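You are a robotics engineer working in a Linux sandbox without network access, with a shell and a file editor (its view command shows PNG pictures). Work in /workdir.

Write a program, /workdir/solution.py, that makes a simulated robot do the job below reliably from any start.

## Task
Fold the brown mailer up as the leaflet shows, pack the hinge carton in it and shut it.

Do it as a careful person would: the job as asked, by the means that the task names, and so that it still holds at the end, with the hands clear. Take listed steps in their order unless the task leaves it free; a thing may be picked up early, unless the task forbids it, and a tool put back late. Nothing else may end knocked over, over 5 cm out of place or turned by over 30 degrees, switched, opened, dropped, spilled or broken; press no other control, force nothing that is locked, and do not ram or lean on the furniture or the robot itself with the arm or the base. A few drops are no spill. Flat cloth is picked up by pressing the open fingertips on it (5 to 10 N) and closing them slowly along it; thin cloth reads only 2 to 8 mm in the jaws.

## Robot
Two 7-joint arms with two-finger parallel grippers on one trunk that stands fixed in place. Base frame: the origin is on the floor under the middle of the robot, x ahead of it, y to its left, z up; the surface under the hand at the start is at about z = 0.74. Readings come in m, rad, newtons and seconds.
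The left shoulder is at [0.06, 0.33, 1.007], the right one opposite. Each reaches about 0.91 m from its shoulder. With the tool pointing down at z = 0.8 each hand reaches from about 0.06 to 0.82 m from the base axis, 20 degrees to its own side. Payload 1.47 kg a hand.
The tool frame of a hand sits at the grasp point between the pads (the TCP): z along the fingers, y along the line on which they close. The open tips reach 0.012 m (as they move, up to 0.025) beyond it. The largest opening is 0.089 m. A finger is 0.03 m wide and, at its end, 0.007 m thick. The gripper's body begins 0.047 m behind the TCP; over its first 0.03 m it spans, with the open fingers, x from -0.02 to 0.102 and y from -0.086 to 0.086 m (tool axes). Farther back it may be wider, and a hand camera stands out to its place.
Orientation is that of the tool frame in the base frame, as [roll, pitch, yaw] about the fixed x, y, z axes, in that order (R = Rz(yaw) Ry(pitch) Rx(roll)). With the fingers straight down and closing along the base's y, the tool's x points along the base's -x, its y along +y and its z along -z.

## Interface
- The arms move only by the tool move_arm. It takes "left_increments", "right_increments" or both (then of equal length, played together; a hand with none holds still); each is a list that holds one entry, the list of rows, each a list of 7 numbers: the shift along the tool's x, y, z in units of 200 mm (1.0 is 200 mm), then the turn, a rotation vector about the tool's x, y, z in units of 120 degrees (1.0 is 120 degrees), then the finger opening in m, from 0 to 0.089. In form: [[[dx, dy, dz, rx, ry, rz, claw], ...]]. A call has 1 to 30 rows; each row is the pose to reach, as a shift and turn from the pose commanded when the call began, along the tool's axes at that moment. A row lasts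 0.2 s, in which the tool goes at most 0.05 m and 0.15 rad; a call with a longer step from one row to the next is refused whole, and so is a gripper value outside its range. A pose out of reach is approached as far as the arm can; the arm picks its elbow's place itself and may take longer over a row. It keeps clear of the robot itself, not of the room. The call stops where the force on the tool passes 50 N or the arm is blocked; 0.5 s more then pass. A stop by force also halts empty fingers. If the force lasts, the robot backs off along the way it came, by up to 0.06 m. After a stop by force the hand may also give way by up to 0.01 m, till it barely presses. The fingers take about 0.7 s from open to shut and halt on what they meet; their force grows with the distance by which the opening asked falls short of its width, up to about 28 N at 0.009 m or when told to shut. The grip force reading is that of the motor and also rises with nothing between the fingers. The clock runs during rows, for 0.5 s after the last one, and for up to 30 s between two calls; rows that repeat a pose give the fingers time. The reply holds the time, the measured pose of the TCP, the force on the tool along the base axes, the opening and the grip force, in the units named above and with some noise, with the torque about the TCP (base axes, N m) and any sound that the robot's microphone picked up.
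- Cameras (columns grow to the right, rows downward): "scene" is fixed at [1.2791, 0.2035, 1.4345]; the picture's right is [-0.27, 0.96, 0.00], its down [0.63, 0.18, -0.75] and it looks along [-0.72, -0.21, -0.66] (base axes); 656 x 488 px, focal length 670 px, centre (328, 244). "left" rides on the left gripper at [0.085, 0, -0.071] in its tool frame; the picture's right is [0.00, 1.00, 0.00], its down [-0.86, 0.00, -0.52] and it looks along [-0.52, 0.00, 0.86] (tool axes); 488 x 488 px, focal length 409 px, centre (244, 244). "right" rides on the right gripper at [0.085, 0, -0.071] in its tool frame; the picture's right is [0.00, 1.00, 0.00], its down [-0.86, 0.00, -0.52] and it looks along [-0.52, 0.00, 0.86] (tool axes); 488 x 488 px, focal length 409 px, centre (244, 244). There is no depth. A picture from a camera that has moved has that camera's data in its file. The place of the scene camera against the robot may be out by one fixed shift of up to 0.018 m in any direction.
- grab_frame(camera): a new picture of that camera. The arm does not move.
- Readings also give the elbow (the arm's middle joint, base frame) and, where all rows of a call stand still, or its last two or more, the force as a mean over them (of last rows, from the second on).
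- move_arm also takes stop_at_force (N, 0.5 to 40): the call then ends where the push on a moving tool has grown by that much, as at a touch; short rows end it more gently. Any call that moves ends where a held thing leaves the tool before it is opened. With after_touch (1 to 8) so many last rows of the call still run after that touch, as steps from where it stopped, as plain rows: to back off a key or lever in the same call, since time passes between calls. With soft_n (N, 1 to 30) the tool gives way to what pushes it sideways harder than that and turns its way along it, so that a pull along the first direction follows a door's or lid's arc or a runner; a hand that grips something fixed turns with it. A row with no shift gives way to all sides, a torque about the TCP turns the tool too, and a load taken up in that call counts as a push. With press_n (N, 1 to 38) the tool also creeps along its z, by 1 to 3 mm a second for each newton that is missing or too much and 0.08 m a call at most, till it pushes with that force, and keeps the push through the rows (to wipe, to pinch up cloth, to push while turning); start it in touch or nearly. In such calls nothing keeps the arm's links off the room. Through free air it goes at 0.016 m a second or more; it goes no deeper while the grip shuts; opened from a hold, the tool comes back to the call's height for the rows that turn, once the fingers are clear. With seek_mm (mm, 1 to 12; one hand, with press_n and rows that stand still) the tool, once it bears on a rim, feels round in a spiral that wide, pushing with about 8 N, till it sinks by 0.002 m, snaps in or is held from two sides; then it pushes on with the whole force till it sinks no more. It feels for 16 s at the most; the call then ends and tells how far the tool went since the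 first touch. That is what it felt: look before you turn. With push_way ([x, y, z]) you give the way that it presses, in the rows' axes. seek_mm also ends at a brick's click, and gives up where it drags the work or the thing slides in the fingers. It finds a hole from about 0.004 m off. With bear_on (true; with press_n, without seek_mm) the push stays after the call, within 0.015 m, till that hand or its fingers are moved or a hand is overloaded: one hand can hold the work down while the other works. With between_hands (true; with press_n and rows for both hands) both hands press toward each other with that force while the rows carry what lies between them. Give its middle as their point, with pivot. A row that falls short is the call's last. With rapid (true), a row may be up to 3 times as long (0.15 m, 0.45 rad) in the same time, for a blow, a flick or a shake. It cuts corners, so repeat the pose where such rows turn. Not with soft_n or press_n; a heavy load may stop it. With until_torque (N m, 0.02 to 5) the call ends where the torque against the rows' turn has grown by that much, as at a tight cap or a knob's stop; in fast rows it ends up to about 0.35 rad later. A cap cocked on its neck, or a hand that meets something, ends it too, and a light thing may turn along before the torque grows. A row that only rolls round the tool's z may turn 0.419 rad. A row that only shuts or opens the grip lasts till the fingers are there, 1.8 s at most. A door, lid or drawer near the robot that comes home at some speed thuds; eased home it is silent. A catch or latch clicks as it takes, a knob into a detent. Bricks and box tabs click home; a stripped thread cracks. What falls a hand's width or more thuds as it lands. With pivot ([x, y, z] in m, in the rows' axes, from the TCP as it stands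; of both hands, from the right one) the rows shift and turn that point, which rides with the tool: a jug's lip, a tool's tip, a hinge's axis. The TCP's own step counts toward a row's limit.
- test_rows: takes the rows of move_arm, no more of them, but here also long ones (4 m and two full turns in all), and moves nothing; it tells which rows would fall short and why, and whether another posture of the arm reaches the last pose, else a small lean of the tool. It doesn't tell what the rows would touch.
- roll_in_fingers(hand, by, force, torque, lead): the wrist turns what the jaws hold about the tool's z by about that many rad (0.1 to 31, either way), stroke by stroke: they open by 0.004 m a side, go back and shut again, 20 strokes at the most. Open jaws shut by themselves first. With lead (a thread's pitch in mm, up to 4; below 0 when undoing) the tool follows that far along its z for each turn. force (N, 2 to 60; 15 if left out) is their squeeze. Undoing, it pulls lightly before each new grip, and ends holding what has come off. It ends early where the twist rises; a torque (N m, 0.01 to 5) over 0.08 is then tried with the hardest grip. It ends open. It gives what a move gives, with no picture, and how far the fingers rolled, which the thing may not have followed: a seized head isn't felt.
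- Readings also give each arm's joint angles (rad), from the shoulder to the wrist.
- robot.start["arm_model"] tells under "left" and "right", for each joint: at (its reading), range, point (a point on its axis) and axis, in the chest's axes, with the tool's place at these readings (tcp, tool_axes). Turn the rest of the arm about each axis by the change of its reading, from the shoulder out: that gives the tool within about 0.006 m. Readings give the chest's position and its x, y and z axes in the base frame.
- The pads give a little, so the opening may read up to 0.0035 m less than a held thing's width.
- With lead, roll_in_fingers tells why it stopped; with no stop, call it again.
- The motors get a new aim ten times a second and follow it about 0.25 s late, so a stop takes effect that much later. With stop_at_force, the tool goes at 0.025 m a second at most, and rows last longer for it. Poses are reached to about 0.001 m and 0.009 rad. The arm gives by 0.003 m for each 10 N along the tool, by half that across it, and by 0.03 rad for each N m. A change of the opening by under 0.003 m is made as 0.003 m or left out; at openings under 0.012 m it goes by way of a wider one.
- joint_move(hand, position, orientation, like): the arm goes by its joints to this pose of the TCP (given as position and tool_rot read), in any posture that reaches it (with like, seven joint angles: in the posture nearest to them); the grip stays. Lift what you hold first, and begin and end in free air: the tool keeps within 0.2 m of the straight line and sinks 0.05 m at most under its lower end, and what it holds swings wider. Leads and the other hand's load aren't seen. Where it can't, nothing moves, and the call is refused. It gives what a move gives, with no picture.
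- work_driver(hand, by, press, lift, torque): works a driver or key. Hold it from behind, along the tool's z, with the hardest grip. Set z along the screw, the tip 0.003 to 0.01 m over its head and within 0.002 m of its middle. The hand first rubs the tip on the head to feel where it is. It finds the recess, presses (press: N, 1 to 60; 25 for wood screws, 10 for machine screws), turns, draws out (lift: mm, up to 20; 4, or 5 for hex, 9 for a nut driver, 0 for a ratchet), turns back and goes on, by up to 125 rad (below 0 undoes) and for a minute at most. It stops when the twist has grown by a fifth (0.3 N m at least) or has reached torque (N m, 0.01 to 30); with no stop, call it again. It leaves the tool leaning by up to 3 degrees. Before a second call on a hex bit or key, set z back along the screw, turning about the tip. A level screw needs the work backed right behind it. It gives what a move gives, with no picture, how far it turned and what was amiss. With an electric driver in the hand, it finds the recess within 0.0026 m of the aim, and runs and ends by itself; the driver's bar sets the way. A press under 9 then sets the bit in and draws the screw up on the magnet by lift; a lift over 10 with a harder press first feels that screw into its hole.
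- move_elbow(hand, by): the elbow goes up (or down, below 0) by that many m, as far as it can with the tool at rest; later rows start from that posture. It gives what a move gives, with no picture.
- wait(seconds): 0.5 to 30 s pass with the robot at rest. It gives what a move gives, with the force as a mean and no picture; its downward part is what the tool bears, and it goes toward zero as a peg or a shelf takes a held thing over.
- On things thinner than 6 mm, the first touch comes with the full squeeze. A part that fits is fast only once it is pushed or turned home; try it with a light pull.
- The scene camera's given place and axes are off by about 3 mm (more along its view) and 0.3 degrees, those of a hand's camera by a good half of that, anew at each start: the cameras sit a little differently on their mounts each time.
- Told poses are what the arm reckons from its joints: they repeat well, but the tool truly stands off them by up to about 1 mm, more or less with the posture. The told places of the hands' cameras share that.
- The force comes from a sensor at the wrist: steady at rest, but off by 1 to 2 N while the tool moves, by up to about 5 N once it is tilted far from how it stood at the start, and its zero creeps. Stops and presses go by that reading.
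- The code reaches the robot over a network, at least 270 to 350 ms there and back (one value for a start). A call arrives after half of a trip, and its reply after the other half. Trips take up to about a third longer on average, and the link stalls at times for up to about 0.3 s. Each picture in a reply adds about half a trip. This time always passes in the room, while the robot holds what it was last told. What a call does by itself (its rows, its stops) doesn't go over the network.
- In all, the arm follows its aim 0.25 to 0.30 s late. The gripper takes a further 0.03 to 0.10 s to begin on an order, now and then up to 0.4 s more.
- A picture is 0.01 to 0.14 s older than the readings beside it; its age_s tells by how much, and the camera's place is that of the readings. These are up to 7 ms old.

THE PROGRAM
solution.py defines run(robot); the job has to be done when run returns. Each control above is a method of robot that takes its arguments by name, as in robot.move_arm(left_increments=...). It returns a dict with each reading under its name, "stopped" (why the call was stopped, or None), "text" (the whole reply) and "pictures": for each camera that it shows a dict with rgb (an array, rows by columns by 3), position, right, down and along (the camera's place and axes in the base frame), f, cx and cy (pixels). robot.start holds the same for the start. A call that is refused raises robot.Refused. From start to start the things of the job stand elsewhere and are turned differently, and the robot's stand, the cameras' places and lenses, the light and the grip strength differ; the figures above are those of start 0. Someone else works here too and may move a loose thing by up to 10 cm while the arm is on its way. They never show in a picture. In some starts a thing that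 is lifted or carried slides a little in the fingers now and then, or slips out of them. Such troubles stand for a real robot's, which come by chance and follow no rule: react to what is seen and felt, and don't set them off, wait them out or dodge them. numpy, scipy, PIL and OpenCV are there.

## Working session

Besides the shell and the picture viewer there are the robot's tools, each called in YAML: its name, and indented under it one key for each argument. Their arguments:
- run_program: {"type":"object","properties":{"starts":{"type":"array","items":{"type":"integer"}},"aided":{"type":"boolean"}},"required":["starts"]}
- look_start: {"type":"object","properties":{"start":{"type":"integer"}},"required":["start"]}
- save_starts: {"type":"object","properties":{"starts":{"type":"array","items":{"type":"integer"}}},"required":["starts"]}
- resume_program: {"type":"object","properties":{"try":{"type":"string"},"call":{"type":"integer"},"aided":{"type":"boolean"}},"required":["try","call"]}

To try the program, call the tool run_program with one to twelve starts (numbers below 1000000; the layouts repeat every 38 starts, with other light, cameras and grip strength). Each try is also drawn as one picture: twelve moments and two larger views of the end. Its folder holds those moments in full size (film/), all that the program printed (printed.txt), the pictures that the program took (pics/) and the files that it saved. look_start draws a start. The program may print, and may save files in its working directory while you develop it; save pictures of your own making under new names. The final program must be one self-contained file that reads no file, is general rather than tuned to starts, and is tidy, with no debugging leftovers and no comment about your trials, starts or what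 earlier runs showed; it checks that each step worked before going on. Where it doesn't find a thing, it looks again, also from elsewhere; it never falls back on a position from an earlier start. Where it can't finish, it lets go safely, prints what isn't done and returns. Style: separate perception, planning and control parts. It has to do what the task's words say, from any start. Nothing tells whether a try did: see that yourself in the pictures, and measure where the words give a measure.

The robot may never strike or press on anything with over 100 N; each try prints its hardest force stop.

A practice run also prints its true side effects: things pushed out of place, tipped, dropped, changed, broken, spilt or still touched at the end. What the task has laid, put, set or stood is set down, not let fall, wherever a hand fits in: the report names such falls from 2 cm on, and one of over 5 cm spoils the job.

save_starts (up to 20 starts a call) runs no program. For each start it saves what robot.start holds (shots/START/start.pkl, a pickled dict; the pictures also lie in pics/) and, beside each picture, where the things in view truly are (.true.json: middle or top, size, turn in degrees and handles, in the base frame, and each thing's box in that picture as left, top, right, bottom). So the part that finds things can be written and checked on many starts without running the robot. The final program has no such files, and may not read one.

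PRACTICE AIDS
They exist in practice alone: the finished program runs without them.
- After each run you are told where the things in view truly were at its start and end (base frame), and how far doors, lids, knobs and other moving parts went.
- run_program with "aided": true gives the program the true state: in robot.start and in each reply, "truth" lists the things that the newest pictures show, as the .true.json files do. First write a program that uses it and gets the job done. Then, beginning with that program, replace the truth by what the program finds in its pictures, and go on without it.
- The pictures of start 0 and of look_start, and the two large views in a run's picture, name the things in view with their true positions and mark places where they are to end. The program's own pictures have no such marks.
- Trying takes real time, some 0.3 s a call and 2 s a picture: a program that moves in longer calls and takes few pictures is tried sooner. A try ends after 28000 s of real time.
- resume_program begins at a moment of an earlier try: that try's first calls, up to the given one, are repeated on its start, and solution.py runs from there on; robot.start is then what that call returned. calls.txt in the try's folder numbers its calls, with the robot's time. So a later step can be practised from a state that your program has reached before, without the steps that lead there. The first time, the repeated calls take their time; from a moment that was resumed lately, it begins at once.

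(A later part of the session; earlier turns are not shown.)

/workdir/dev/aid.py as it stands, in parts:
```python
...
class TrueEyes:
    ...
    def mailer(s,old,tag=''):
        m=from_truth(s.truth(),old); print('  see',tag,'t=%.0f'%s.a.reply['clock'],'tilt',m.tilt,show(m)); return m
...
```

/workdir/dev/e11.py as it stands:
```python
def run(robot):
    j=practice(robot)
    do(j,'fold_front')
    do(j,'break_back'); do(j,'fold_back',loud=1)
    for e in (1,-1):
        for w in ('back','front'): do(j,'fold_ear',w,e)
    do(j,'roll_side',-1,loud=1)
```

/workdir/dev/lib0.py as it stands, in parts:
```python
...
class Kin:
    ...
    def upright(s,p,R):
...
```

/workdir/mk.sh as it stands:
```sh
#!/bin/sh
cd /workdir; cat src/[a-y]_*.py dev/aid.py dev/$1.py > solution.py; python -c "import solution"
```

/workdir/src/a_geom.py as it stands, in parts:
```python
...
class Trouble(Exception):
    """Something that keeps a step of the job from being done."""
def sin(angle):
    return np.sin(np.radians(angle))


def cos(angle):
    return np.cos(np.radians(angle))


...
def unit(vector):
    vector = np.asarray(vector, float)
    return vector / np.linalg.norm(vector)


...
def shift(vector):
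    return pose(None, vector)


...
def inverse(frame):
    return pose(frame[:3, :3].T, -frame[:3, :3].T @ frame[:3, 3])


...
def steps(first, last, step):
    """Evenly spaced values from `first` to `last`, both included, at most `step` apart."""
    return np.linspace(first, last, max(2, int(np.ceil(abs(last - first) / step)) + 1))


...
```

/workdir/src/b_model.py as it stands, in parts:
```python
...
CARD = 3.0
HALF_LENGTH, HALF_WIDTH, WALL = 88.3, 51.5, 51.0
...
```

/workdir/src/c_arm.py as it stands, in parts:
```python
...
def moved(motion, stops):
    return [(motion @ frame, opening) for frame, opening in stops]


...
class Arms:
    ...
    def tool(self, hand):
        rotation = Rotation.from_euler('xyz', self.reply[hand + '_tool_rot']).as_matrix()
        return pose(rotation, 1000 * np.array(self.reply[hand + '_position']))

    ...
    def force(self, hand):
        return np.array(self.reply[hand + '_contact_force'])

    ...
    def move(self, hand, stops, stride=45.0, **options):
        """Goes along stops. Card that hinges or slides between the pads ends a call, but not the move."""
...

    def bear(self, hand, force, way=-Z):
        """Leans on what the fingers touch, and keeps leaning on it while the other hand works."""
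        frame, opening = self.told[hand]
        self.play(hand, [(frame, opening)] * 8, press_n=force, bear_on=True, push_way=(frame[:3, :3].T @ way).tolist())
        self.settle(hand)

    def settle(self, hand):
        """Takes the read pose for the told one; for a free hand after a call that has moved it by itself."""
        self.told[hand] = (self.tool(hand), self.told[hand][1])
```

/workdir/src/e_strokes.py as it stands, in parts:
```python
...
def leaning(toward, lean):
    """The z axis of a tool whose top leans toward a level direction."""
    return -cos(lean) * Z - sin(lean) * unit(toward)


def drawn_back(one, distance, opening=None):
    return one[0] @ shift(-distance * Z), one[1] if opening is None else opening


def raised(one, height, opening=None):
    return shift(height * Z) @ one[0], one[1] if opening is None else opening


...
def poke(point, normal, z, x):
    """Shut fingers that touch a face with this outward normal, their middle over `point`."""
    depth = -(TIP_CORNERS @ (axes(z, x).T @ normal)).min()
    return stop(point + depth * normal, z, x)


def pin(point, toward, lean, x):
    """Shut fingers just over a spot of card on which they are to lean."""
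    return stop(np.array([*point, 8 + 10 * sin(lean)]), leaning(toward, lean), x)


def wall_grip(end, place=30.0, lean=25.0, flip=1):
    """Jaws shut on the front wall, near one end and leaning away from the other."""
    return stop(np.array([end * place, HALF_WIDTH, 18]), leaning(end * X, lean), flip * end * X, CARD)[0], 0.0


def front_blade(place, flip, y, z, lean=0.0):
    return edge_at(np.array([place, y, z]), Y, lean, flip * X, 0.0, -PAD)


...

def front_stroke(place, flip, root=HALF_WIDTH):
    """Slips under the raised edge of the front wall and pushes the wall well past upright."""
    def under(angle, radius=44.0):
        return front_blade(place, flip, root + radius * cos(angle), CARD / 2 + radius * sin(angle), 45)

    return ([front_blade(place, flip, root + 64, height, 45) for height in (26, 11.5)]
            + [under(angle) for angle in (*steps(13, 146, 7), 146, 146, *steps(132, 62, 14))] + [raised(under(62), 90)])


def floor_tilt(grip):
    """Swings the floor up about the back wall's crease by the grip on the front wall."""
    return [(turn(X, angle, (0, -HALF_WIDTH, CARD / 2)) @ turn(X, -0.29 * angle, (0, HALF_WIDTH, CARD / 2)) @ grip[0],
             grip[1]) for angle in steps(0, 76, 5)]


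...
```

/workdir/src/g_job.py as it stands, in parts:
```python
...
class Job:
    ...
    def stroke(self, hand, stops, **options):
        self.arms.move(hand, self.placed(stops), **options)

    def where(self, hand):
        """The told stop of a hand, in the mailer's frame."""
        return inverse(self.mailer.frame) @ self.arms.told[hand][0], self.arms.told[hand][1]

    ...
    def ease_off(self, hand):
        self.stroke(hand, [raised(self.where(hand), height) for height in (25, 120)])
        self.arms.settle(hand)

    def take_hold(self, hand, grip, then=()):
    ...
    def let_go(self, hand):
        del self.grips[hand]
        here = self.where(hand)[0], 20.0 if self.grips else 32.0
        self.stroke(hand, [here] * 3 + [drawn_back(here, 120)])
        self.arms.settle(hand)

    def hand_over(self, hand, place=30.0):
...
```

```bash
cd /workdir && python - <<'EOF'
s=open('/workdir/src/c_arm.py').read()
old=s[s.index("    def bear(self"):]
s=s.replace(old,'''    def bear(self, hand, force):
        """Leans with this force on what lies just under the fingers, without dragging it sideways."""
        free = self.force(hand)
        inward = self.kinematics[hand].shoulder - self.told[hand][0][:3, 3]
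        step = (0.35 * unit(inward * (1, 1, 0)) - Z) * force / 2.2
        for _ in range(5):
            self.move(hand, moved(shift(step), [self.told[hand]]), stride=5)
            excess = self.force(hand) - free - force * Z
            if np.linalg.norm(excess) < 0.17 * force:
                return
            step = np.clip(excess / 2.2, -8, 8)
        raise Trouble('the fingers find nothing firm to lean on')
''')
open('/workdir/src/c_arm.py','w').write(s)
s=open('/workdir/src/e_strokes.py').read()
old=s[s.index("def pin("):s.index("def wall_grip(")]
s=s.replace(old,'''def pin(point, toward, lean, x):
    """Shut fingers just over a spot of flat card on which they are to lean."""
    return poke(np.array([*point, CARD + 1.5]), Z, leaning(toward, lean), x)


''')
open('/workdir/src/e_strokes.py','w').write(s)
s=open('/workdir/src/g_job.py').read()
s=s.replace('''        self.stroke(hand, [raised(self.where(hand), height) for height in (25, 120)])
        self.arms.settle(hand)
''','''        here = inverse(self.mailer.frame) @ self.arms.tool(hand), self.arms.told[hand][1]
        self.stroke(hand, [here, here, raised(here, 12), raised(here, 120)])
''')
s=s.replace('''        self.stroke(hand, [here] * 3 + [drawn_back(here, 120)])
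        self.arms.settle(hand)
''','''        self.stroke(hand, [here] * 3 + [drawn_back(here, 120)])
''')
open('/workdir/src/g_job.py','w').write(s)
EOF
sed -i "s/do(j,'fold_front')/do(j,'fold_front',loud=1)/" dev/e11.py; ./mk.sh e11
```

```text
(no output)
```

run_program:
  starts: [24]
  aided: true

```text
start 24: the program crashed; ended at 38 s after 18 calls; force stops 1, the hardest at 50 N; side effects: rb box is still touched; picture: runs/026_start24/film.png
truly, at the start (base frame, m): brown mailer middle [0.566, 0.059, 0.741], turned -179.0 degrees; hinge carton middle [0.816, -0.001, 0.753], turned -17.0 degrees; brown mailer inside top [0.567, 0.055, 0.743], turned -179.0 degrees; mailer leaflet middle [0.55, -0.304, 0.873], turned 180.0 degrees; brown mailer right front ear middle [0.457, 0.132, 0.741], turned to -0.0 degrees (shut 90.0, open 0.0); brown mailer right wall top middle [0.424, 0.056, 0.741], turned to -0.0 degrees (shut 90.0, open 0.0); brown mailer right inner wall middle [0.396, 0.055, 0.741], turned to 0.0 degrees (shut 90.0, open 0.0); brown mailer right outer wall middle [0.452, 0.057, 0.741], turned to -0.0 degrees (shut 90.0, open 0.0); brown mailer front wall middle [0.565, 0.136, 0.741], turned to 0.0 degrees (shut 90.0, open 0.0); brown mailer right lid wing middle [0.475, -0.096, 0.741], turned to 0.0 degrees (shut 90.0, open 0.0); brown mailer tuck flap middle [0.572, -0.165, 0.741], turned to -0.0 degrees (shut 90.0, open 0.0); brown mailer right back ear middle [0.461, -0.019, 0.741], turned to 0.0 degrees (shut 90.0, open 0.0); brown mailer lid middle [0.57, -0.093, 0.741], turned to -0.0 degrees (shut 90.0, open 0.0); brown mailer back wall middle [0.568, -0.018, 0.741], turned to -0.0 degrees (shut 90.0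, open 0.0); brown mailer left front ear middle [0.672, 0.138, 0.741], turned to -0.0 degrees (shut 90.0, open 0.0); brown mailer left lid wing middle [0.665, -0.092, 0.741], turned to 0.0 degrees (shut 90.0, open 0.0)
truly, at the end (base frame, m): brown mailer middle [0.568, 0.057, 0.741], turned -179.0 degrees; hinge carton middle [0.816, -0.001, 0.753], turned -17.0 degrees; brown mailer inside top [0.568, 0.053, 0.743], turned -179.0 degrees; brown mailer front wall middle [0.566, 0.132, 0.75], turned to 20.6 degrees (shut 90.0, open 0.0); brown mailer back wall middle [0.569, -0.02, 0.742], turned to 0.0 degrees (shut 90.0, open 0.0); brown mailer left front ear middle [0.674, 0.133, 0.75], turned to 0.0 degrees (shut 90.0, open 0.0); brown mailer left outer wall middle [0.682, 0.059, 0.742], turned to 0.1 degrees (shut 90.0, open 0.0); brown mailer left back ear middle [0.676, -0.016, 0.742], turned to 0.1 degrees (shut 90.0, open 0.0); brown mailer left wall top middle [0.711, 0.06, 0.742], turned to -0.0 degrees (shut 90.0, open 0.0); brown mailer lid middle [0.57, -0.095, 0.742], turned to -0.0 degrees (shut 90.0, open 0.0); brown mailer right front ear middle [0.459, 0.13, 0.75], turned to -0.0 degrees (shut 90.0, open 0.0); brown mailer left inner wall middle [0.739, 0.06, 0.742], turned to -0.0 degrees (shut 90.0, open 0.0); brown mailer right outer wall middle [0.454, 0.055, 0.742], turned to 0.1 degrees (shut 90.0, open 0.0); brown mailer left lid wing middle [0.666, -0.094, 0.742], turned to 0.0 degrees (shut 90.0, open 0.0); brown mailer right back ear middle [0.462, -0.02, 0.742], turned to 0.0 degrees (shut 90.0, open 0.0); brown mailer right wall top middle [0.425, 0.055, 0.742], turned to -0.0 degrees (shut 90.0, open 0.0)
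truly, parts that move: brown mailer right front ear turns from 90 (shut) to 0 (open) degrees: -0 at the start, -0 to -0 on the way, -0 at the end; brown mailer right wall top turns from 90 (shut) to 0 (open) degrees: -0 at the start, -0 to -0 on the way, -0 at the end; brown mailer right inner wall turns from 90 (shut) to 0 (open) degrees: 0 at the start, 0 to 0 on the way, 0 at the end; brown mailer right outer wall turns from 90 (shut) to 0 (open) degrees: -0 at the start, -0 to 0.1 on the way, 0.1 at the end; brown mailer front wall turns from 90 (shut) to 0 (open) degrees: 0 at the start, 0 to 25 on the way, 20.6 at the end; brown mailer right lid wing turns from 90 (shut) to 0 (open) degrees: 0 at the start, 0 to 0 on the way, 0 at the end; brown mailer tuck flap turns from 90 (shut) to 0 (open) degrees: -0 at the start, -0 to -0 on the way, -0 at the end; brown mailer right back ear turns from 90 (shut) to 0 (open) degrees: 0 at the start, 0 to 0 on the way, 0 at the end
survey (566.0 59.0 1.0) 
-- fold_front ()
   3 l[-146.5  145.6  266.6] F[ 0.1 -0.  -0.1] g0.0 box [0. 0.] 0 t0 
   9 r[-142.4 -234.1  303.4] F[-0.2 -0.1  0.2] g0.0 box [0. 0.] 0 t0 
   16 r[ 30.3 -15.2   9.3] F[-0.8 -1.   3.1] g0.0 box [1. 1.] 0 t0 
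   18 r[ 30.2 -15.2   8.9] F[-3.1 -1.9 17.7] g0.0 box [1. 1.] 0 t0 
   20 r[ 30.3 -15.1   8.9] F[-5.6 -3.3 24.4] g0.0 box [1. 1.] 0 t0 
   20 r[ 30.2 -15.1   8.8] F[-1.5 -0.4 24.4] g0.0 box [1. 1.] 0 t0 
   22 r[ 30.2 -15.1   8.7] F[-3.1 -1.2 26.9] g0.0 box [1. 1.] 0 t0 
   24 l[ 29.7 121.5  -0.2] F[0.2 0.6 3.4] g0.0 box [1. 1.] 0 t0 
   26 l[ 29.5 109.9  -0.3] F[-4.3 11.2  7.1] g0.0 box [1. 1.] 0 t0 
   27 l[ 29.6 109.8  -0.3] F[-3.3 12.5  7. ] g0.0 box [1. 1.] 0 t0 
   28 l[ 29.6 109.5  -0.3] F[-4.1 13.6  7.4] g0.0 box [ 1. -0.] 0 t0 
   35 l[ 30.1 118.2  25.5] F[ 0.1 -0.1  0.1] g0.0 box [ 1. -1.] 0 t0 front=25
   38 l[ 30.9 101.2   6.4] F[0.1 0.5 0.2] g0.0 STOP stopped in row 10 (right hand): the force on the tool passed its limit at 50 N ( box [ 2. -2.] 0 t0 front=21
Traceback (most recent call last):
  File "solution.py", line 981, in run
    do(j,'fold_front',loud=1)
    ~~^^^^^^^^^^^^^^^^^^^^^^^
  File "solution.py", line 976, in do
    job.arms.loud=loud; t=time.process_time(); print('--',name,args); getattr(job,name)(*args); print('   cpu %.1f'%(time.process_time()-t))
                                                                      ~~~~~~~~~~~~~~~~~^^^^^^^
  File "solution.py", line 843, in fold_front
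    self.stroke('left', front_stroke(place, flip, edge - WALL))
    ~~~~~~~~~~~^^^^^^^^^^^^^^^^^^^^^^^^^^^^^^^^^^^^^^^^^^^^^^^^
  File "solution.py", line 742, in stroke
    self.arms.move(hand, self.placed(stops), **options)
    ~~~~~~~~~~~~~~^^^^^^^^^^^^^^^^^^^^^^^^^^^^^^^^^^^^^
  File "solution.py", line 332, in move
    raise Trouble(stopped)
<run_path>.Trouble: stopped in row 10 (right hand): the force on the tool passed its limit at 50 N (the readings are from after the stop); the commanded pose is now the measured one
```

```bash
cd /workdir && python - <<'EOF'
s=open('/workdir/src/e_strokes.py').read()
old=s[s.index("def front_stroke("):s.index("def floor_tilt(")]
s=s.replace(old,'''def front_stroke(place, flip, root=HALF_WIDTH):
    """Slips under the raised edge of the front wall and pushes the wall well past upright."""
    def under(angle):
        return front_blade(place, flip, root + 44 * cos(angle), CARD / 2 + 44 * sin(angle),
                           np.interp(angle, [15, 45], [30, 45]))

    entry = [front_blade(place, flip, root + out, up, 30)
             for out, up in ((64, 26), (60, 9), (54, 8.5), (51, 8.5), (48, 8.5), (45.5, 8.5))]
    angles = (*steps(10, 50, 5), *steps(57, 146, 7), 146, 146, *steps(132, 62, 14))
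    return entry + [under(angle) for angle in angles] + [raised(under(62), 90)]


''')
open('/workdir/src/e_strokes.py','w').write(s)
EOF
sed -i "s/do(j,'fold_front',loud=1)/do(j,'fold_front')/" dev/e11.py; ./mk.sh e11
```

```text
(no output)
```

run_program:
  starts: [24]
  aided: true

```text
start 24: the program crashed; ended at 205 s after 84 calls; force stops 0; side effects: rb box front is still touched; rb box right inner is still touched; picture: runs/027_start24/film.png
truly, at the start (base frame, m): brown mailer middle [0.566, 0.059, 0.741], turned -179.0 degrees; hinge carton middle [0.816, -0.001, 0.753], turned -17.0 degrees; brown mailer inside top [0.567, 0.055, 0.743], turned -179.0 degrees; mailer leaflet middle [0.55, -0.304, 0.873], turned 180.0 degrees; brown mailer right front ear middle [0.457, 0.132, 0.741], turned to -0.0 degrees (shut 90.0, open 0.0); brown mailer right wall top middle [0.424, 0.056, 0.741], turned to -0.0 degrees (shut 90.0, open 0.0); brown mailer right inner wall middle [0.396, 0.055, 0.741], turned to 0.0 degrees (shut 90.0, open 0.0); brown mailer right outer wall middle [0.452, 0.057, 0.741], turned to -0.0 degrees (shut 90.0, open 0.0); brown mailer front wall middle [0.565, 0.136, 0.741], turned to 0.0 degrees (shut 90.0, open 0.0); brown mailer right lid wing middle [0.475, -0.096, 0.741], turned to 0.0 degrees (shut 90.0, open 0.0); brown mailer tuck flap middle [0.572, -0.165, 0.741], turned to -0.0 degrees (shut 90.0, open 0.0); brown mailer right back ear middle [0.461, -0.019, 0.741], turned to 0.0 degrees (shut 90.0, open 0.0); brown mailer lid middle [0.57, -0.093, 0.741], turned to -0.0 degrees (shut 90.0, open 0.0); brown mailer back wall middle [0.568, -0.018, 0.741], turned to -0.0 degrees (shut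 90.0, open 0.0); brown mailer left front ear middle [0.672, 0.138, 0.741], turned to -0.0 degrees (shut 90.0, open 0.0); brown mailer left lid wing middle [0.665, -0.092, 0.741], turned to 0.0 degrees (shut 90.0, open 0.0)
truly, at the end (base frame, m): brown mailer middle [0.479, 0.078, 0.742], turned 75.0 degrees; hinge carton middle [0.816, -0.001, 0.753], turned -17.0 degrees; brown mailer inside top [0.475, 0.079, 0.743], turned 75.0 degrees; brown mailer front wall middle [0.529, 0.065, 0.767], turned to 89.6 degrees (shut 90.0, open 0.0); brown mailer right inner wall middle [0.522, 0.243, 0.748], turned to 3.5 degrees (shut 90.0, open 0.0); brown mailer left front ear middle [0.485, -0.016, 0.766], turned to 77.5 degrees (shut 90.0, open 0.0); brown mailer right wall top middle [0.515, 0.216, 0.743], turned to 3.4 degrees (shut 90.0, open 0.0); brown mailer left outer wall middle [0.45, -0.032, 0.742], turned to 0.0 degrees (shut 90.0, open 0.0); brown mailer right outer wall middle [0.508, 0.188, 0.742], turned to 1.9 degrees (shut 90.0, open 0.0); brown mailer left back ear middle [0.41, 0.003, 0.774], turned to 78.3 degrees (shut 90.0, open 0.0); brown mailer right front ear middle [0.53, 0.157, 0.766], turned to 78.4 degrees (shut 90.0, open 0.0); brown mailer left wall top middle [0.443, -0.06, 0.742], turned to 0.8 degrees (shut 90.0, open 0.0); brown mailer back wall middle [0.415, 0.095, 0.763], turned to 54.3 degrees (shut 90.0, open 0.0); brown mailer right back ear middle [0.455, 0.176, 0.774], turned to 79.4 degrees (shut 90.0, open 0.0); brown mailer left inner wall middle [0.436, -0.088, 0.742], turned to 0.0 degrees (shut 90.0, open 0.0); brown mailer lid middle [0.372, 0.106, 0.824], turned to 0.3 degrees (shut 90.0, open 0.0)
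truly, parts that move: brown mailer right front ear turns from 90 (shut) to 0 (open) degrees: -0 at the start, -0.7 to 78.5 on the way, 78.4 at the end; brown mailer right wall top turns from 90 (shut) to 0 (open) degrees: -0 at the start, -0 to 3.4 on the way, 3.4 at the end; brown mailer right inner wall turns from 90 (shut) to 0 (open) degrees: 0 at the start, 0 to 3.5 on the way, 3.5 at the end; brown mailer right outer wall turns from 90 (shut) to 0 (open) degrees: -0 at the start, -0 to 1.9 on the way, 1.9 at the end; brown mailer front wall turns from 90 (shut) to 0 (open) degrees: 0 at the start, 0 to 131.1 on the way, 89.6 at the end; brown mailer right lid wing turns from 90 (shut) to 0 (open) degrees: 0 at the start, 0 to 0.2 on the way, 0.2 at the end; brown mailer tuck flap turns from 90 (shut) to 0 (open) degrees: -0 at the start, -0 to 1.8 on the way, 1.5 at the end; brown mailer right back ear turns from 90 (shut) to 0 (open) degrees: 0 at the start, -1.2 to 79.5 on the way, 79.4 at the end
] 0 t0 back=115 lid=5 tuck=2
   126 l[  35.2 -103.8  239. ] F[-0.3  0.2  0.2] g44.7 box [0. 0.] 0 t0 back=64 lid=1
  see  t=126 tilt 0 (481.0 81.0 -90.0) front=71 back=64
   132 l[-30.   51.3  18. ] F[0.3 0.9 0.3] g3.1 box [0. 0.] 0 t0 front=90
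   134 r[122.8   9.9 127.5] F[ 0.3  0.2 -0.1] g0.0 box [ 0. -1.] 0 t0 
   cpu 0.7
-- fold_ear ('back', 1)
  see  t=136 tilt 0 (480.0 80.0 -105.0) front=90 back=61
  see  t=148 tilt 0 (480.0 80.0 -105.0) front=90 back=56 be+=78
   cpu 0.3
-- fold_ear ('front', 1)
  see  t=158 tilt 0 (480.0 80.0 -105.0) front=90 back=56 fe+=78 be+=78
   cpu 0.2
-- fold_ear ('back', -1)
  see  t=181 tilt 0 (480.0 80.0 -105.0) front=89 back=54 fe+=78 be+=78 be-=79
   cpu 0.3
-- fold_ear ('front', -1)
  see  t=191 tilt 0 (480.0 80.0 -105.0) front=89 back=54 fe+=78 be+=78 fe-=78 be-=79
   cpu 0.2
-- roll_side (-1,)
   193 l[-156.    27.3  125.2] F[-0.1 -0.   0.2] g45.2 box [ 0. -0.] 0 t0 back=54 fe+=78 be+=78 fe-=78 be-=79
   197 l[-234.8   22.    -1.7] F[-0.1 -0.1  0.1] g45.2 box [ 0. -0.] 0 t0 
   199 l[-218.6   22.    -0.8] F[-2.9  0.4 -0.1] g45.2 box [ 2.2 -0.4] 0 t0 
   200 l[-215.3   22.4   -0.8] F[-3.4  0.3  0. ] g45.5 box [ 2.2 -0.4] 0 t0 i-=2
   201 l[-212.5   22.4   -0.7] F[-3.6  1.   0.3] g45.5 box [ 2.2 -0.4] 0 t0 t-=2
   202 l[-210.1   22.1   -0.9] F[-4.1  0.9  0.2] g45.5 box [ 2.2 -0.4] 1 t0 
   204 l[-208.1   22.3   -1.1] F[-4.3  0.2  0.4] g46.0 box [ 2.2 -0.4] 0 t0 o-=2
   205 l[-206.1   22.3   -0.6] F[-4.7  0.6  0.7] g46.0 box [ 2.2 -0.4] 0 t0 i-=4
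Traceback (most recent call last):
  File "solution.py", line 988, in run
    do(j,'roll_side',-1,loud=1)
    ~~^^^^^^^^^^^^^^^^^^^^^^^^^
  File "solution.py", line 979, in do
    job.arms.loud=loud; t=time.process_time(); print('--',name,args); getattr(job,name)(*args); print('   cpu %.1f'%(time.process_time()-t))
                                                                      ~~~~~~~~~~~~~~~~~^^^^^^^
  File "solution.py", line 914, in roll_side
    edge, give = self.feel_edge(hand, jaw, end * X, SIDE_END, 6, 0.9)
                 ~~~~~~~~~~~~~~^^^^^^^^^^^^^^^^^^^^^^^^^^^^^^^^^^^^^^
  File "solution.py", line 826, in feel_edge
    raise Trouble('the edge of the card is not where it was seen')
<run_path>.Trouble: the edge of the card is not where it was seen
```

```bash
cd /workdir && ls && wc -l src/*.py dev/*.py && cat mk.sh
```

```text
dev
mk.sh
old
pics
runs
shots
solution.py
src
start0
   92 src/a_geom.py
   82 src/b_model.py
  184 src/c_arm.py
  180 src/e_strokes.py
  165 src/f_planner.py
  219 src/g_job.py
   59 dev/aid.py
   13 dev/c1.py
   13 dev/c2.py
   10 dev/c3.py
    9 dev/c4.py
   20 dev/c5.py
   82 dev/chk.py
   12 dev/e1.py
    8 dev/e10.py
    7 dev/e11.py
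   28 dev/e2.py
   29 dev/e3.py
   11 dev/e4.py
   10 dev/e5.py
   10 dev/e6.py
   19 dev/e7.py
    8 dev/e8.py
    6 dev/e9.py
   57 dev/fake.py
  114 dev/lib0.py
   14 dev/mont.py
  178 dev/ops.py
   23 dev/rect.py
   18 dev/rect2.py
    9 dev/t1.py
   12 dev/t2.py
 1701 total
#!/bin/sh
cd /workdir; cat src/[a-y]_*.py dev/aid.py dev/$1.py > solution.py; python -c "import solution"
```

```bash
cd /workdir && cat src/a_geom.py src/b_model.py src/c_arm.py
```

```text
import functools
import itertools
import re

import cv2
import numpy as np
from scipy.spatial.transform import Rotation

# ----------------------------------------------------------------------------------------------
# Geometry. Lengths are in mm and angles in degrees; a pose is a 4 x 4 matrix.
# ----------------------------------------------------------------------------------------------

X, Y, Z = np.eye(3)


class Trouble(Exception):
    """Something that keeps a step of the job from being done."""


def sin(angle):
    return np.sin(np.radians(angle))


def cos(angle):
    return np.cos(np.radians(angle))


def wrap(angle, period=360.0):
    return (angle + period / 2) % period - period / 2


def unit(vector):
    vector = np.asarray(vector, float)
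    return vector / np.linalg.norm(vector)


def pose(rotation=None, position=(0, 0, 0)):
    result = np.eye(4)
    if rotation is not None:
        result[:3, :3] = rotation
    result[:3, 3] = position
    return result


def shift(vector):
    return pose(None, vector)


def turn(axis, angle, about=(0, 0, 0)):
    """The motion that turns things by `angle` about the line along the unit `axis` through `about`."""
    x, y, z = axis
    cross = np.array([[0, -z, y], [z, 0, -x], [-y, x, 0]], float)
    rotation = np.eye(3) + sin(angle) * cross + (1 - cos(angle)) * cross @ cross
    return pose(rotation, np.asarray(about, float) - rotation @ about)


def inverse(frame):
    return pose(frame[:3, :3].T, -frame[:3, :3].T @ frame[:3, 3])


def apply(frame, points):
    return np.asarray(points, float) @ frame[:3, :3].T + frame[:3, 3]


def axes(z, x):
    """The rotation whose z axis is along `z` and whose x axis is as near to `x` as can be."""
    z = unit(z)
    x = unit(np.asarray(x, float) - z * (z @ x))
    return np.column_stack([x, np.cross(z, x), z])


def rotation_vector(rotation):
    return Rotation.from_matrix(rotation).as_rotvec()


def blend(first, second, share):
    spin = rotation_vector(first[:3, :3].T @ second[:3, :3])
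    return pose(first[:3, :3] @ Rotation.from_rotvec(spin * share).as_matrix(),
                first[:3, 3] + share * (second[:3, 3] - first[:3, 3]))


def steps(first, last, step):
    """Evenly spaced values from `first` to `last`, both included, at most `step` apart."""
    return np.linspace(first, last, max(2, int(np.ceil(abs(last - first) / step)) + 1))


def heading(vector):
    return np.degrees(np.arctan2(vector[1], vector[0]))


def bearing(angle):
    return np.array([cos(angle), sin(angle), 0.0])


# ----------------------------------------------------------------------------------------------
# The mailer. Its frame lies on the table under the middle of its floor: x runs along the floor,
# y points to the front wall and z up. The two ends are called +1 and -1 after the sign of x.
# ----------------------------------------------------------------------------------------------

TABLE = 740.0
CARD = 3.0
HALF_LENGTH, HALF_WIDTH, WALL = 88.3, 51.5, 51.0
EAR_HINGE, EAR = 84.7, 47.3
TOP_HINGE, INNER_HINGE, SIDE_END = 139.5, 146.0, 194.0
LID_HINGE, TUCK_HINGE, TUCK_END = -102.5, -202.0, -246.0
WING_HINGE, WING = 77.0, 41.0


def _mirrored(half):
    return half + [(-x, y) for x, y in half[::-1]]


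def _panels():
    """Name -> (parent, point on the crease, way from the crease into the panel, outline) in the flat blank."""
    panels = {
        'floor': (None, None, None, _mirrored([(HALF_LENGTH, -HALF_WIDTH), (HALF_LENGTH, HALF_WIDTH)])),
        'front': ('floor', (0, HALF_WIDTH), Y,
                  _mirrored([(86, HALF_WIDTH), (86, 102.3), (11, 102.3), (8, 94.5), (3, 91.7)])),
        'back': ('floor', (0, -HALF_WIDTH), -Y, _mirrored([(86, LID_HINGE), (86, -HALF_WIDTH)])),
        'lid': ('back', (0, LID_HINGE), -Y, _mirrored([(WING_HINGE, TUCK_HINGE), (WING_HINGE, LID_HINGE)])),
        'tuck': ('lid', (0, TUCK_HINGE), -Y,
                 _mirrored([(54, TUCK_END), (63, -243.6), (69.6, -237), (72, -228), (72, TUCK_HINGE)])),
    }
    ear = [(EAR_HINGE, 53.5), (127, 53.5), (132, 58), (132, 84), (107, 99.5), (EAR_HINGE, 99.5)]
    wing = [(WING_HINGE, -195), (118, -179), (118, -145), (114.9, -129.3), (106, -116), (92.7, -107.1),
            (WING_HINGE, -104)]
    for end in (1, -1):
        def place(points, side=1):
            return [(end * x, side * y) for x, y in points]

        def strip(near, far, half_near, half_far):
            return place([(near, -half_near), (far, -half_far), (far, half_far), (near, half_near)])

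        panels['front ear', end] = ('front', (end * EAR_HINGE, 0), end * X, place(ear))
        panels['back ear', end] = ('back', (end * EAR_HINGE, 0), end * X, place(ear, -1))
        panels['wing', end] = ('lid', (end * WING_HINGE, 0), end * X, place(wing))
        panels['outer', end] = ('floor', (end * HALF_LENGTH, 0), end * X, strip(HALF_LENGTH, TOP_HINGE, 52, 52))
        panels['top', end] = (('outer', end), (end * TOP_HINGE, 0), end * X, strip(TOP_HINGE, INNER_HINGE, 52, 52))
        panels['inner', end] = (('top', end), (end * INNER_HINGE, 0), end * X, strip(INNER_HINGE, SIDE_END, 48, 45))
    return panels


PANELS = _panels()


def crease(name, angle):
    """The motion of a panel against its parent when their crease is folded by `angle`."""
    _, point, way, _ = PANELS[name]
    return turn(np.cross(way, Z), angle, (*point, CARD / 2))


class Mailer:
    """Where the mailer stands and how far each of its creases is folded."""

    def __init__(self, x, y, yaw, angles=None):
        self.x, self.y, self.yaw = x, y, yaw
        self.angles = {name: 0.0 for name in PANELS if name != 'floor'} | dict(angles or {})

    def copy(self, angles=None):
        return Mailer(self.x, self.y, self.yaw, self.angles | dict(angles or {}))

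    @property
    def frame(self):
        return shift((self.x, self.y, TABLE)) @ turn(Z, self.yaw)

    def panel(self, name, angle=None):
        """Takes points of the flat blank to where they are on this panel, in the mailer's frame."""
        if name == 'floor':
            return np.eye(4)
        return self.panel(PANELS[name][0]) @ crease(name, self.angles[name] if angle is None else angle)

    def outline(self, name, level=CARD / 2):
        flat = np.array([(x, y, level) for x, y in PANELS[name][3]])
        return apply(self.frame @ self.panel(name), flat)


# ----------------------------------------------------------------------------------------------
# The arms. A stop is a pose of the TCP with an opening of the fingers.
# ----------------------------------------------------------------------------------------------

HANDS = ('left', 'right')
PAD = 7.0
WIDE = 88.0


def finger_reach(opening):
    """How far the fingertips stand out beyond the TCP."""
    return np.sqrt(55.0 ** 2 - (opening / 2 - 9.0) ** 2) - 31.5


def stop(point, z, x, opening=0.0, spot=(0, 0, 0)):
    """The stop that puts `spot` (tool axes, from the middle between the fingertips) at `point`."""
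    rotation = axes(z, x)
    return pose(rotation, point - rotation @ (np.asarray(spot, float) + finger_reach(opening) * Z)), opening


def moved(motion, stops):
    return [(motion @ frame, opening) for frame, opening in stops]


def rows_through(begin, stops, stride=45.0, swing=8.0):
    """Stops close enough to be rows; a stop that repeats the last one is kept as a pause."""
    rows = []
    for end in stops:
        way = np.linalg.norm(end[0][:3, 3] - begin[0][:3, 3])
        angle = np.degrees(np.linalg.norm(rotation_vector(begin[0][:3, :3].T @ end[0][:3, :3])))
        count = max(1, int(np.ceil(max(way / stride, angle / swing) - 1e-6)))
        rows += [(blend(begin[0], end[0], k / count), begin[1] + (end[1] - begin[1]) * k / count)
                 for k in range(1, count + 1)]
        begin = end
    return rows


class Kinematics:
    def __init__(self, start, hand):
        model = start['arm_model'][hand]
        chest = pose(np.array(start['chest axes']).T, 1000 * np.array(start['chest position']))
        self.home = np.array(model['at'])
        self.limits = np.array(model['range'])
        self.points = apply(chest, 1000 * np.array(model['point']))
        self.axes = np.array([unit(chest[:3, :3] @ axis) for axis in model['axis']])
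        tool = np.array(model['tool_axes'])
        self.tool = chest @ pose(axes(tool[2], tool[0]), 1000 * np.array(model['tcp']))
        self.shoulder = self.points[0]

    def forward(self, joints):
        """The tool's pose, and a point on each joint's axis with that axis."""
        motion, points, directions = np.eye(4), [], []
        for point, axis, change in zip(self.points, self.axes, np.degrees(joints - self.home)):
            points.append(apply(motion, point))
            directions.append(motion[:3, :3] @ axis)
            motion = motion @ turn(axis, change, point)
        return motion @ self.tool, np.array(points), np.array(directions)

    def solve(self, target, joints, wish=None, rounds=40):
        """Joints near the given ones for a pose, drawn toward `wish`, and the miss in mm."""
        pull = np.array([0.15, 0, 0.5, 0, 0.15, 0, 0])
        for done in range(rounds):
            tool, points, directions = self.forward(joints)
            jacobian = np.vstack([np.cross(directions, tool[:3, 3] - points).T, 300 * directions.T])
            miss = np.concatenate([target[:3, 3] - tool[:3, 3],
                                   300 * rotation_vector(target[:3, :3] @ tool[:3, :3].T)])
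            back = jacobian.T @ np.linalg.inv(jacobian @ jacobian.T + 10 * np.eye(6))
            change = back @ miss
            if wish is not None and done < rounds - 8:
                change += (np.eye(7) - back @ jacobian) @ ((wish - joints) * pull)
            size = abs(change).max()
            if size < 1e-3:
                break
            joints = np.clip(joints + change * min(1, 0.4 / size), self.limits[:, 0] + 0.05, self.limits[:, 1] - 0.05)
        return joints, np.linalg.norm(miss)

    def postures(self, target):
        """Joints for a pose with the elbow up, one set for each way in which the wrist can be wound."""
        toward = np.radians(heading(target[:3, 3] - 200 * target[:3, 2] - self.shoulder)) * self.axes[0, 2]
        found = []
        for roll in (0.0, -2.4, 2.4):
            for twist in (0.0, -1.2, 1.2):
                wish = np.array([toward, 0.2, 0, 1.3, twist, 1.1, roll])
                joints, miss = self.solve(target, wish, wish * (1, 1, 1, 1, 0, 1, 1))
                if miss < 1 and all(abs(joints - other).max() > 0.3 for other in found):
                    found.append(joints)
        return found

    def follow(self, joints, frames):
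        """The joints along poses, or None where one of them is out of reach."""
        track = []
        for frame in frames:
            joints, miss = self.solve(frame, joints)
            if miss > 1:
                return None
            track.append(joints)
        return np.array(track)

    def margin(self, track):
        """How far the joints stay from the ends of their ranges, in rad."""
        return np.minimum(track - self.limits[:, 0], self.limits[:, 1] - track).min()

    def slack(self, track):
        """How much farther the arm could stretch, in mm."""
        links = np.linalg.norm(self.points[3] - self.points[1]) + np.linalg.norm(self.points[4] - self.points[3])
        return links - max(np.linalg.norm(self.forward(joints)[1][4] - self.shoulder) for joints in track)

    def track(self, frames):
        """The joints along poses from the posture that suits them best, or None."""
        tracks = [self.follow(joints, frames) for joints in self.postures(frames[0])]
        tracks = [track for track in tracks if track is not None]
        return max(tracks, default=None,
                   key=lambda track: min(self.margin(track), 0.5) - 0.3 * abs(track[:, 2]).max()
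                   - 0.1 * abs(track[:, 4]).max())


class Arms:
    """Sends the arms along stops and keeps track of what they were last told and what they read."""

    def __init__(self, robot):
        self.robot = robot
        self.reply = robot.start
        self.kinematics = {hand: Kinematics(robot.start, hand) for hand in HANDS}
        self.told = {hand: (self.tool(hand), min(WIDE, self.opening(hand))) for hand in HANDS}

    def tool(self, hand):
        rotation = Rotation.from_euler('xyz', self.reply[hand + '_tool_rot']).as_matrix()
        return pose(rotation, 1000 * np.array(self.reply[hand + '_position']))

    def opening(self, hand):
        return 1000 * self.reply[hand + '_opening']

    def force(self, hand):
        return np.array(self.reply[hand + '_contact_force'])

    def joints(self, hand):
        return np.array(self.reply[hand + '_joint angles'])

    def play(self, hand, rows, **options):
        """One call of up to 30 rows; gives why it was stopped, or None."""
        def increment(frame, opening):
            step = inverse(self.told[hand][0]) @ frame
            spin = np.degrees(rotation_vector(step[:3, :3]))
            return [float(value) for value in (*step[:3, 3] / 200, *spin / 120, opening / 1000)]

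        self.reply = self.robot.move_arm(**{hand + '_increments': [[increment(*row) for row in rows]]}, **options)
        self.told[hand] = (self.tool(hand), rows[-1][1]) if self.reply['stopped'] else rows[-1]
        return self.reply['stopped']

    def move(self, hand, stops, stride=45.0, **options):
        """Goes along stops. Card that hinges or slides between the pads ends a call, but not the move."""
        while stops:
            rows = rows_through(self.told[hand], stops, stride)
            stopped = self.play(hand, rows[:30], **options)
            if stopped and 'left the tool' not in stopped:
                raise Trouble(stopped)
            row = re.search(r'row (\d+)', stopped or '')
            stops = rows[int(row[1]) if row else 30:]
            if stopped and not stops:
                self.play(hand, rows_through(self.told[hand], rows[-1:]))

    def jump(self, hand, frame, joints):
        """Goes by the joints to a pose, in the posture nearest to `joints`."""
        self.reply = self.robot.joint_move(
            hand=hand, position=(frame[:3, 3] / 1000).tolist(), like=joints.tolist(),
            orientation=Rotation.from_matrix(frame[:3, :3]).as_euler('xyz').tolist())
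        self.told[hand] = (self.tool(hand) if self.reply['stopped'] else frame, self.told[hand][1])
        if self.reply['stopped']:
            raise Trouble(self.reply['stopped'])

    def bear(self, hand, force):
        """Leans with this force on what lies just under the fingers, without dragging it sideways."""
        free = self.force(hand)
        inward = self.kinematics[hand].shoulder - self.told[hand][0][:3, 3]
        step = (0.35 * unit(inward * (1, 1, 0)) - Z) * force / 2.2
        for _ in range(5):
            self.move(hand, moved(shift(step), [self.told[hand]]), stride=5)
            excess = self.force(hand) - free - force * Z
            if np.linalg.norm(excess) < 0.17 * force:
                return
            step = np.clip(excess / 2.2, -8, 8)
        raise Trouble('the fingers find nothing firm to lean on')
```

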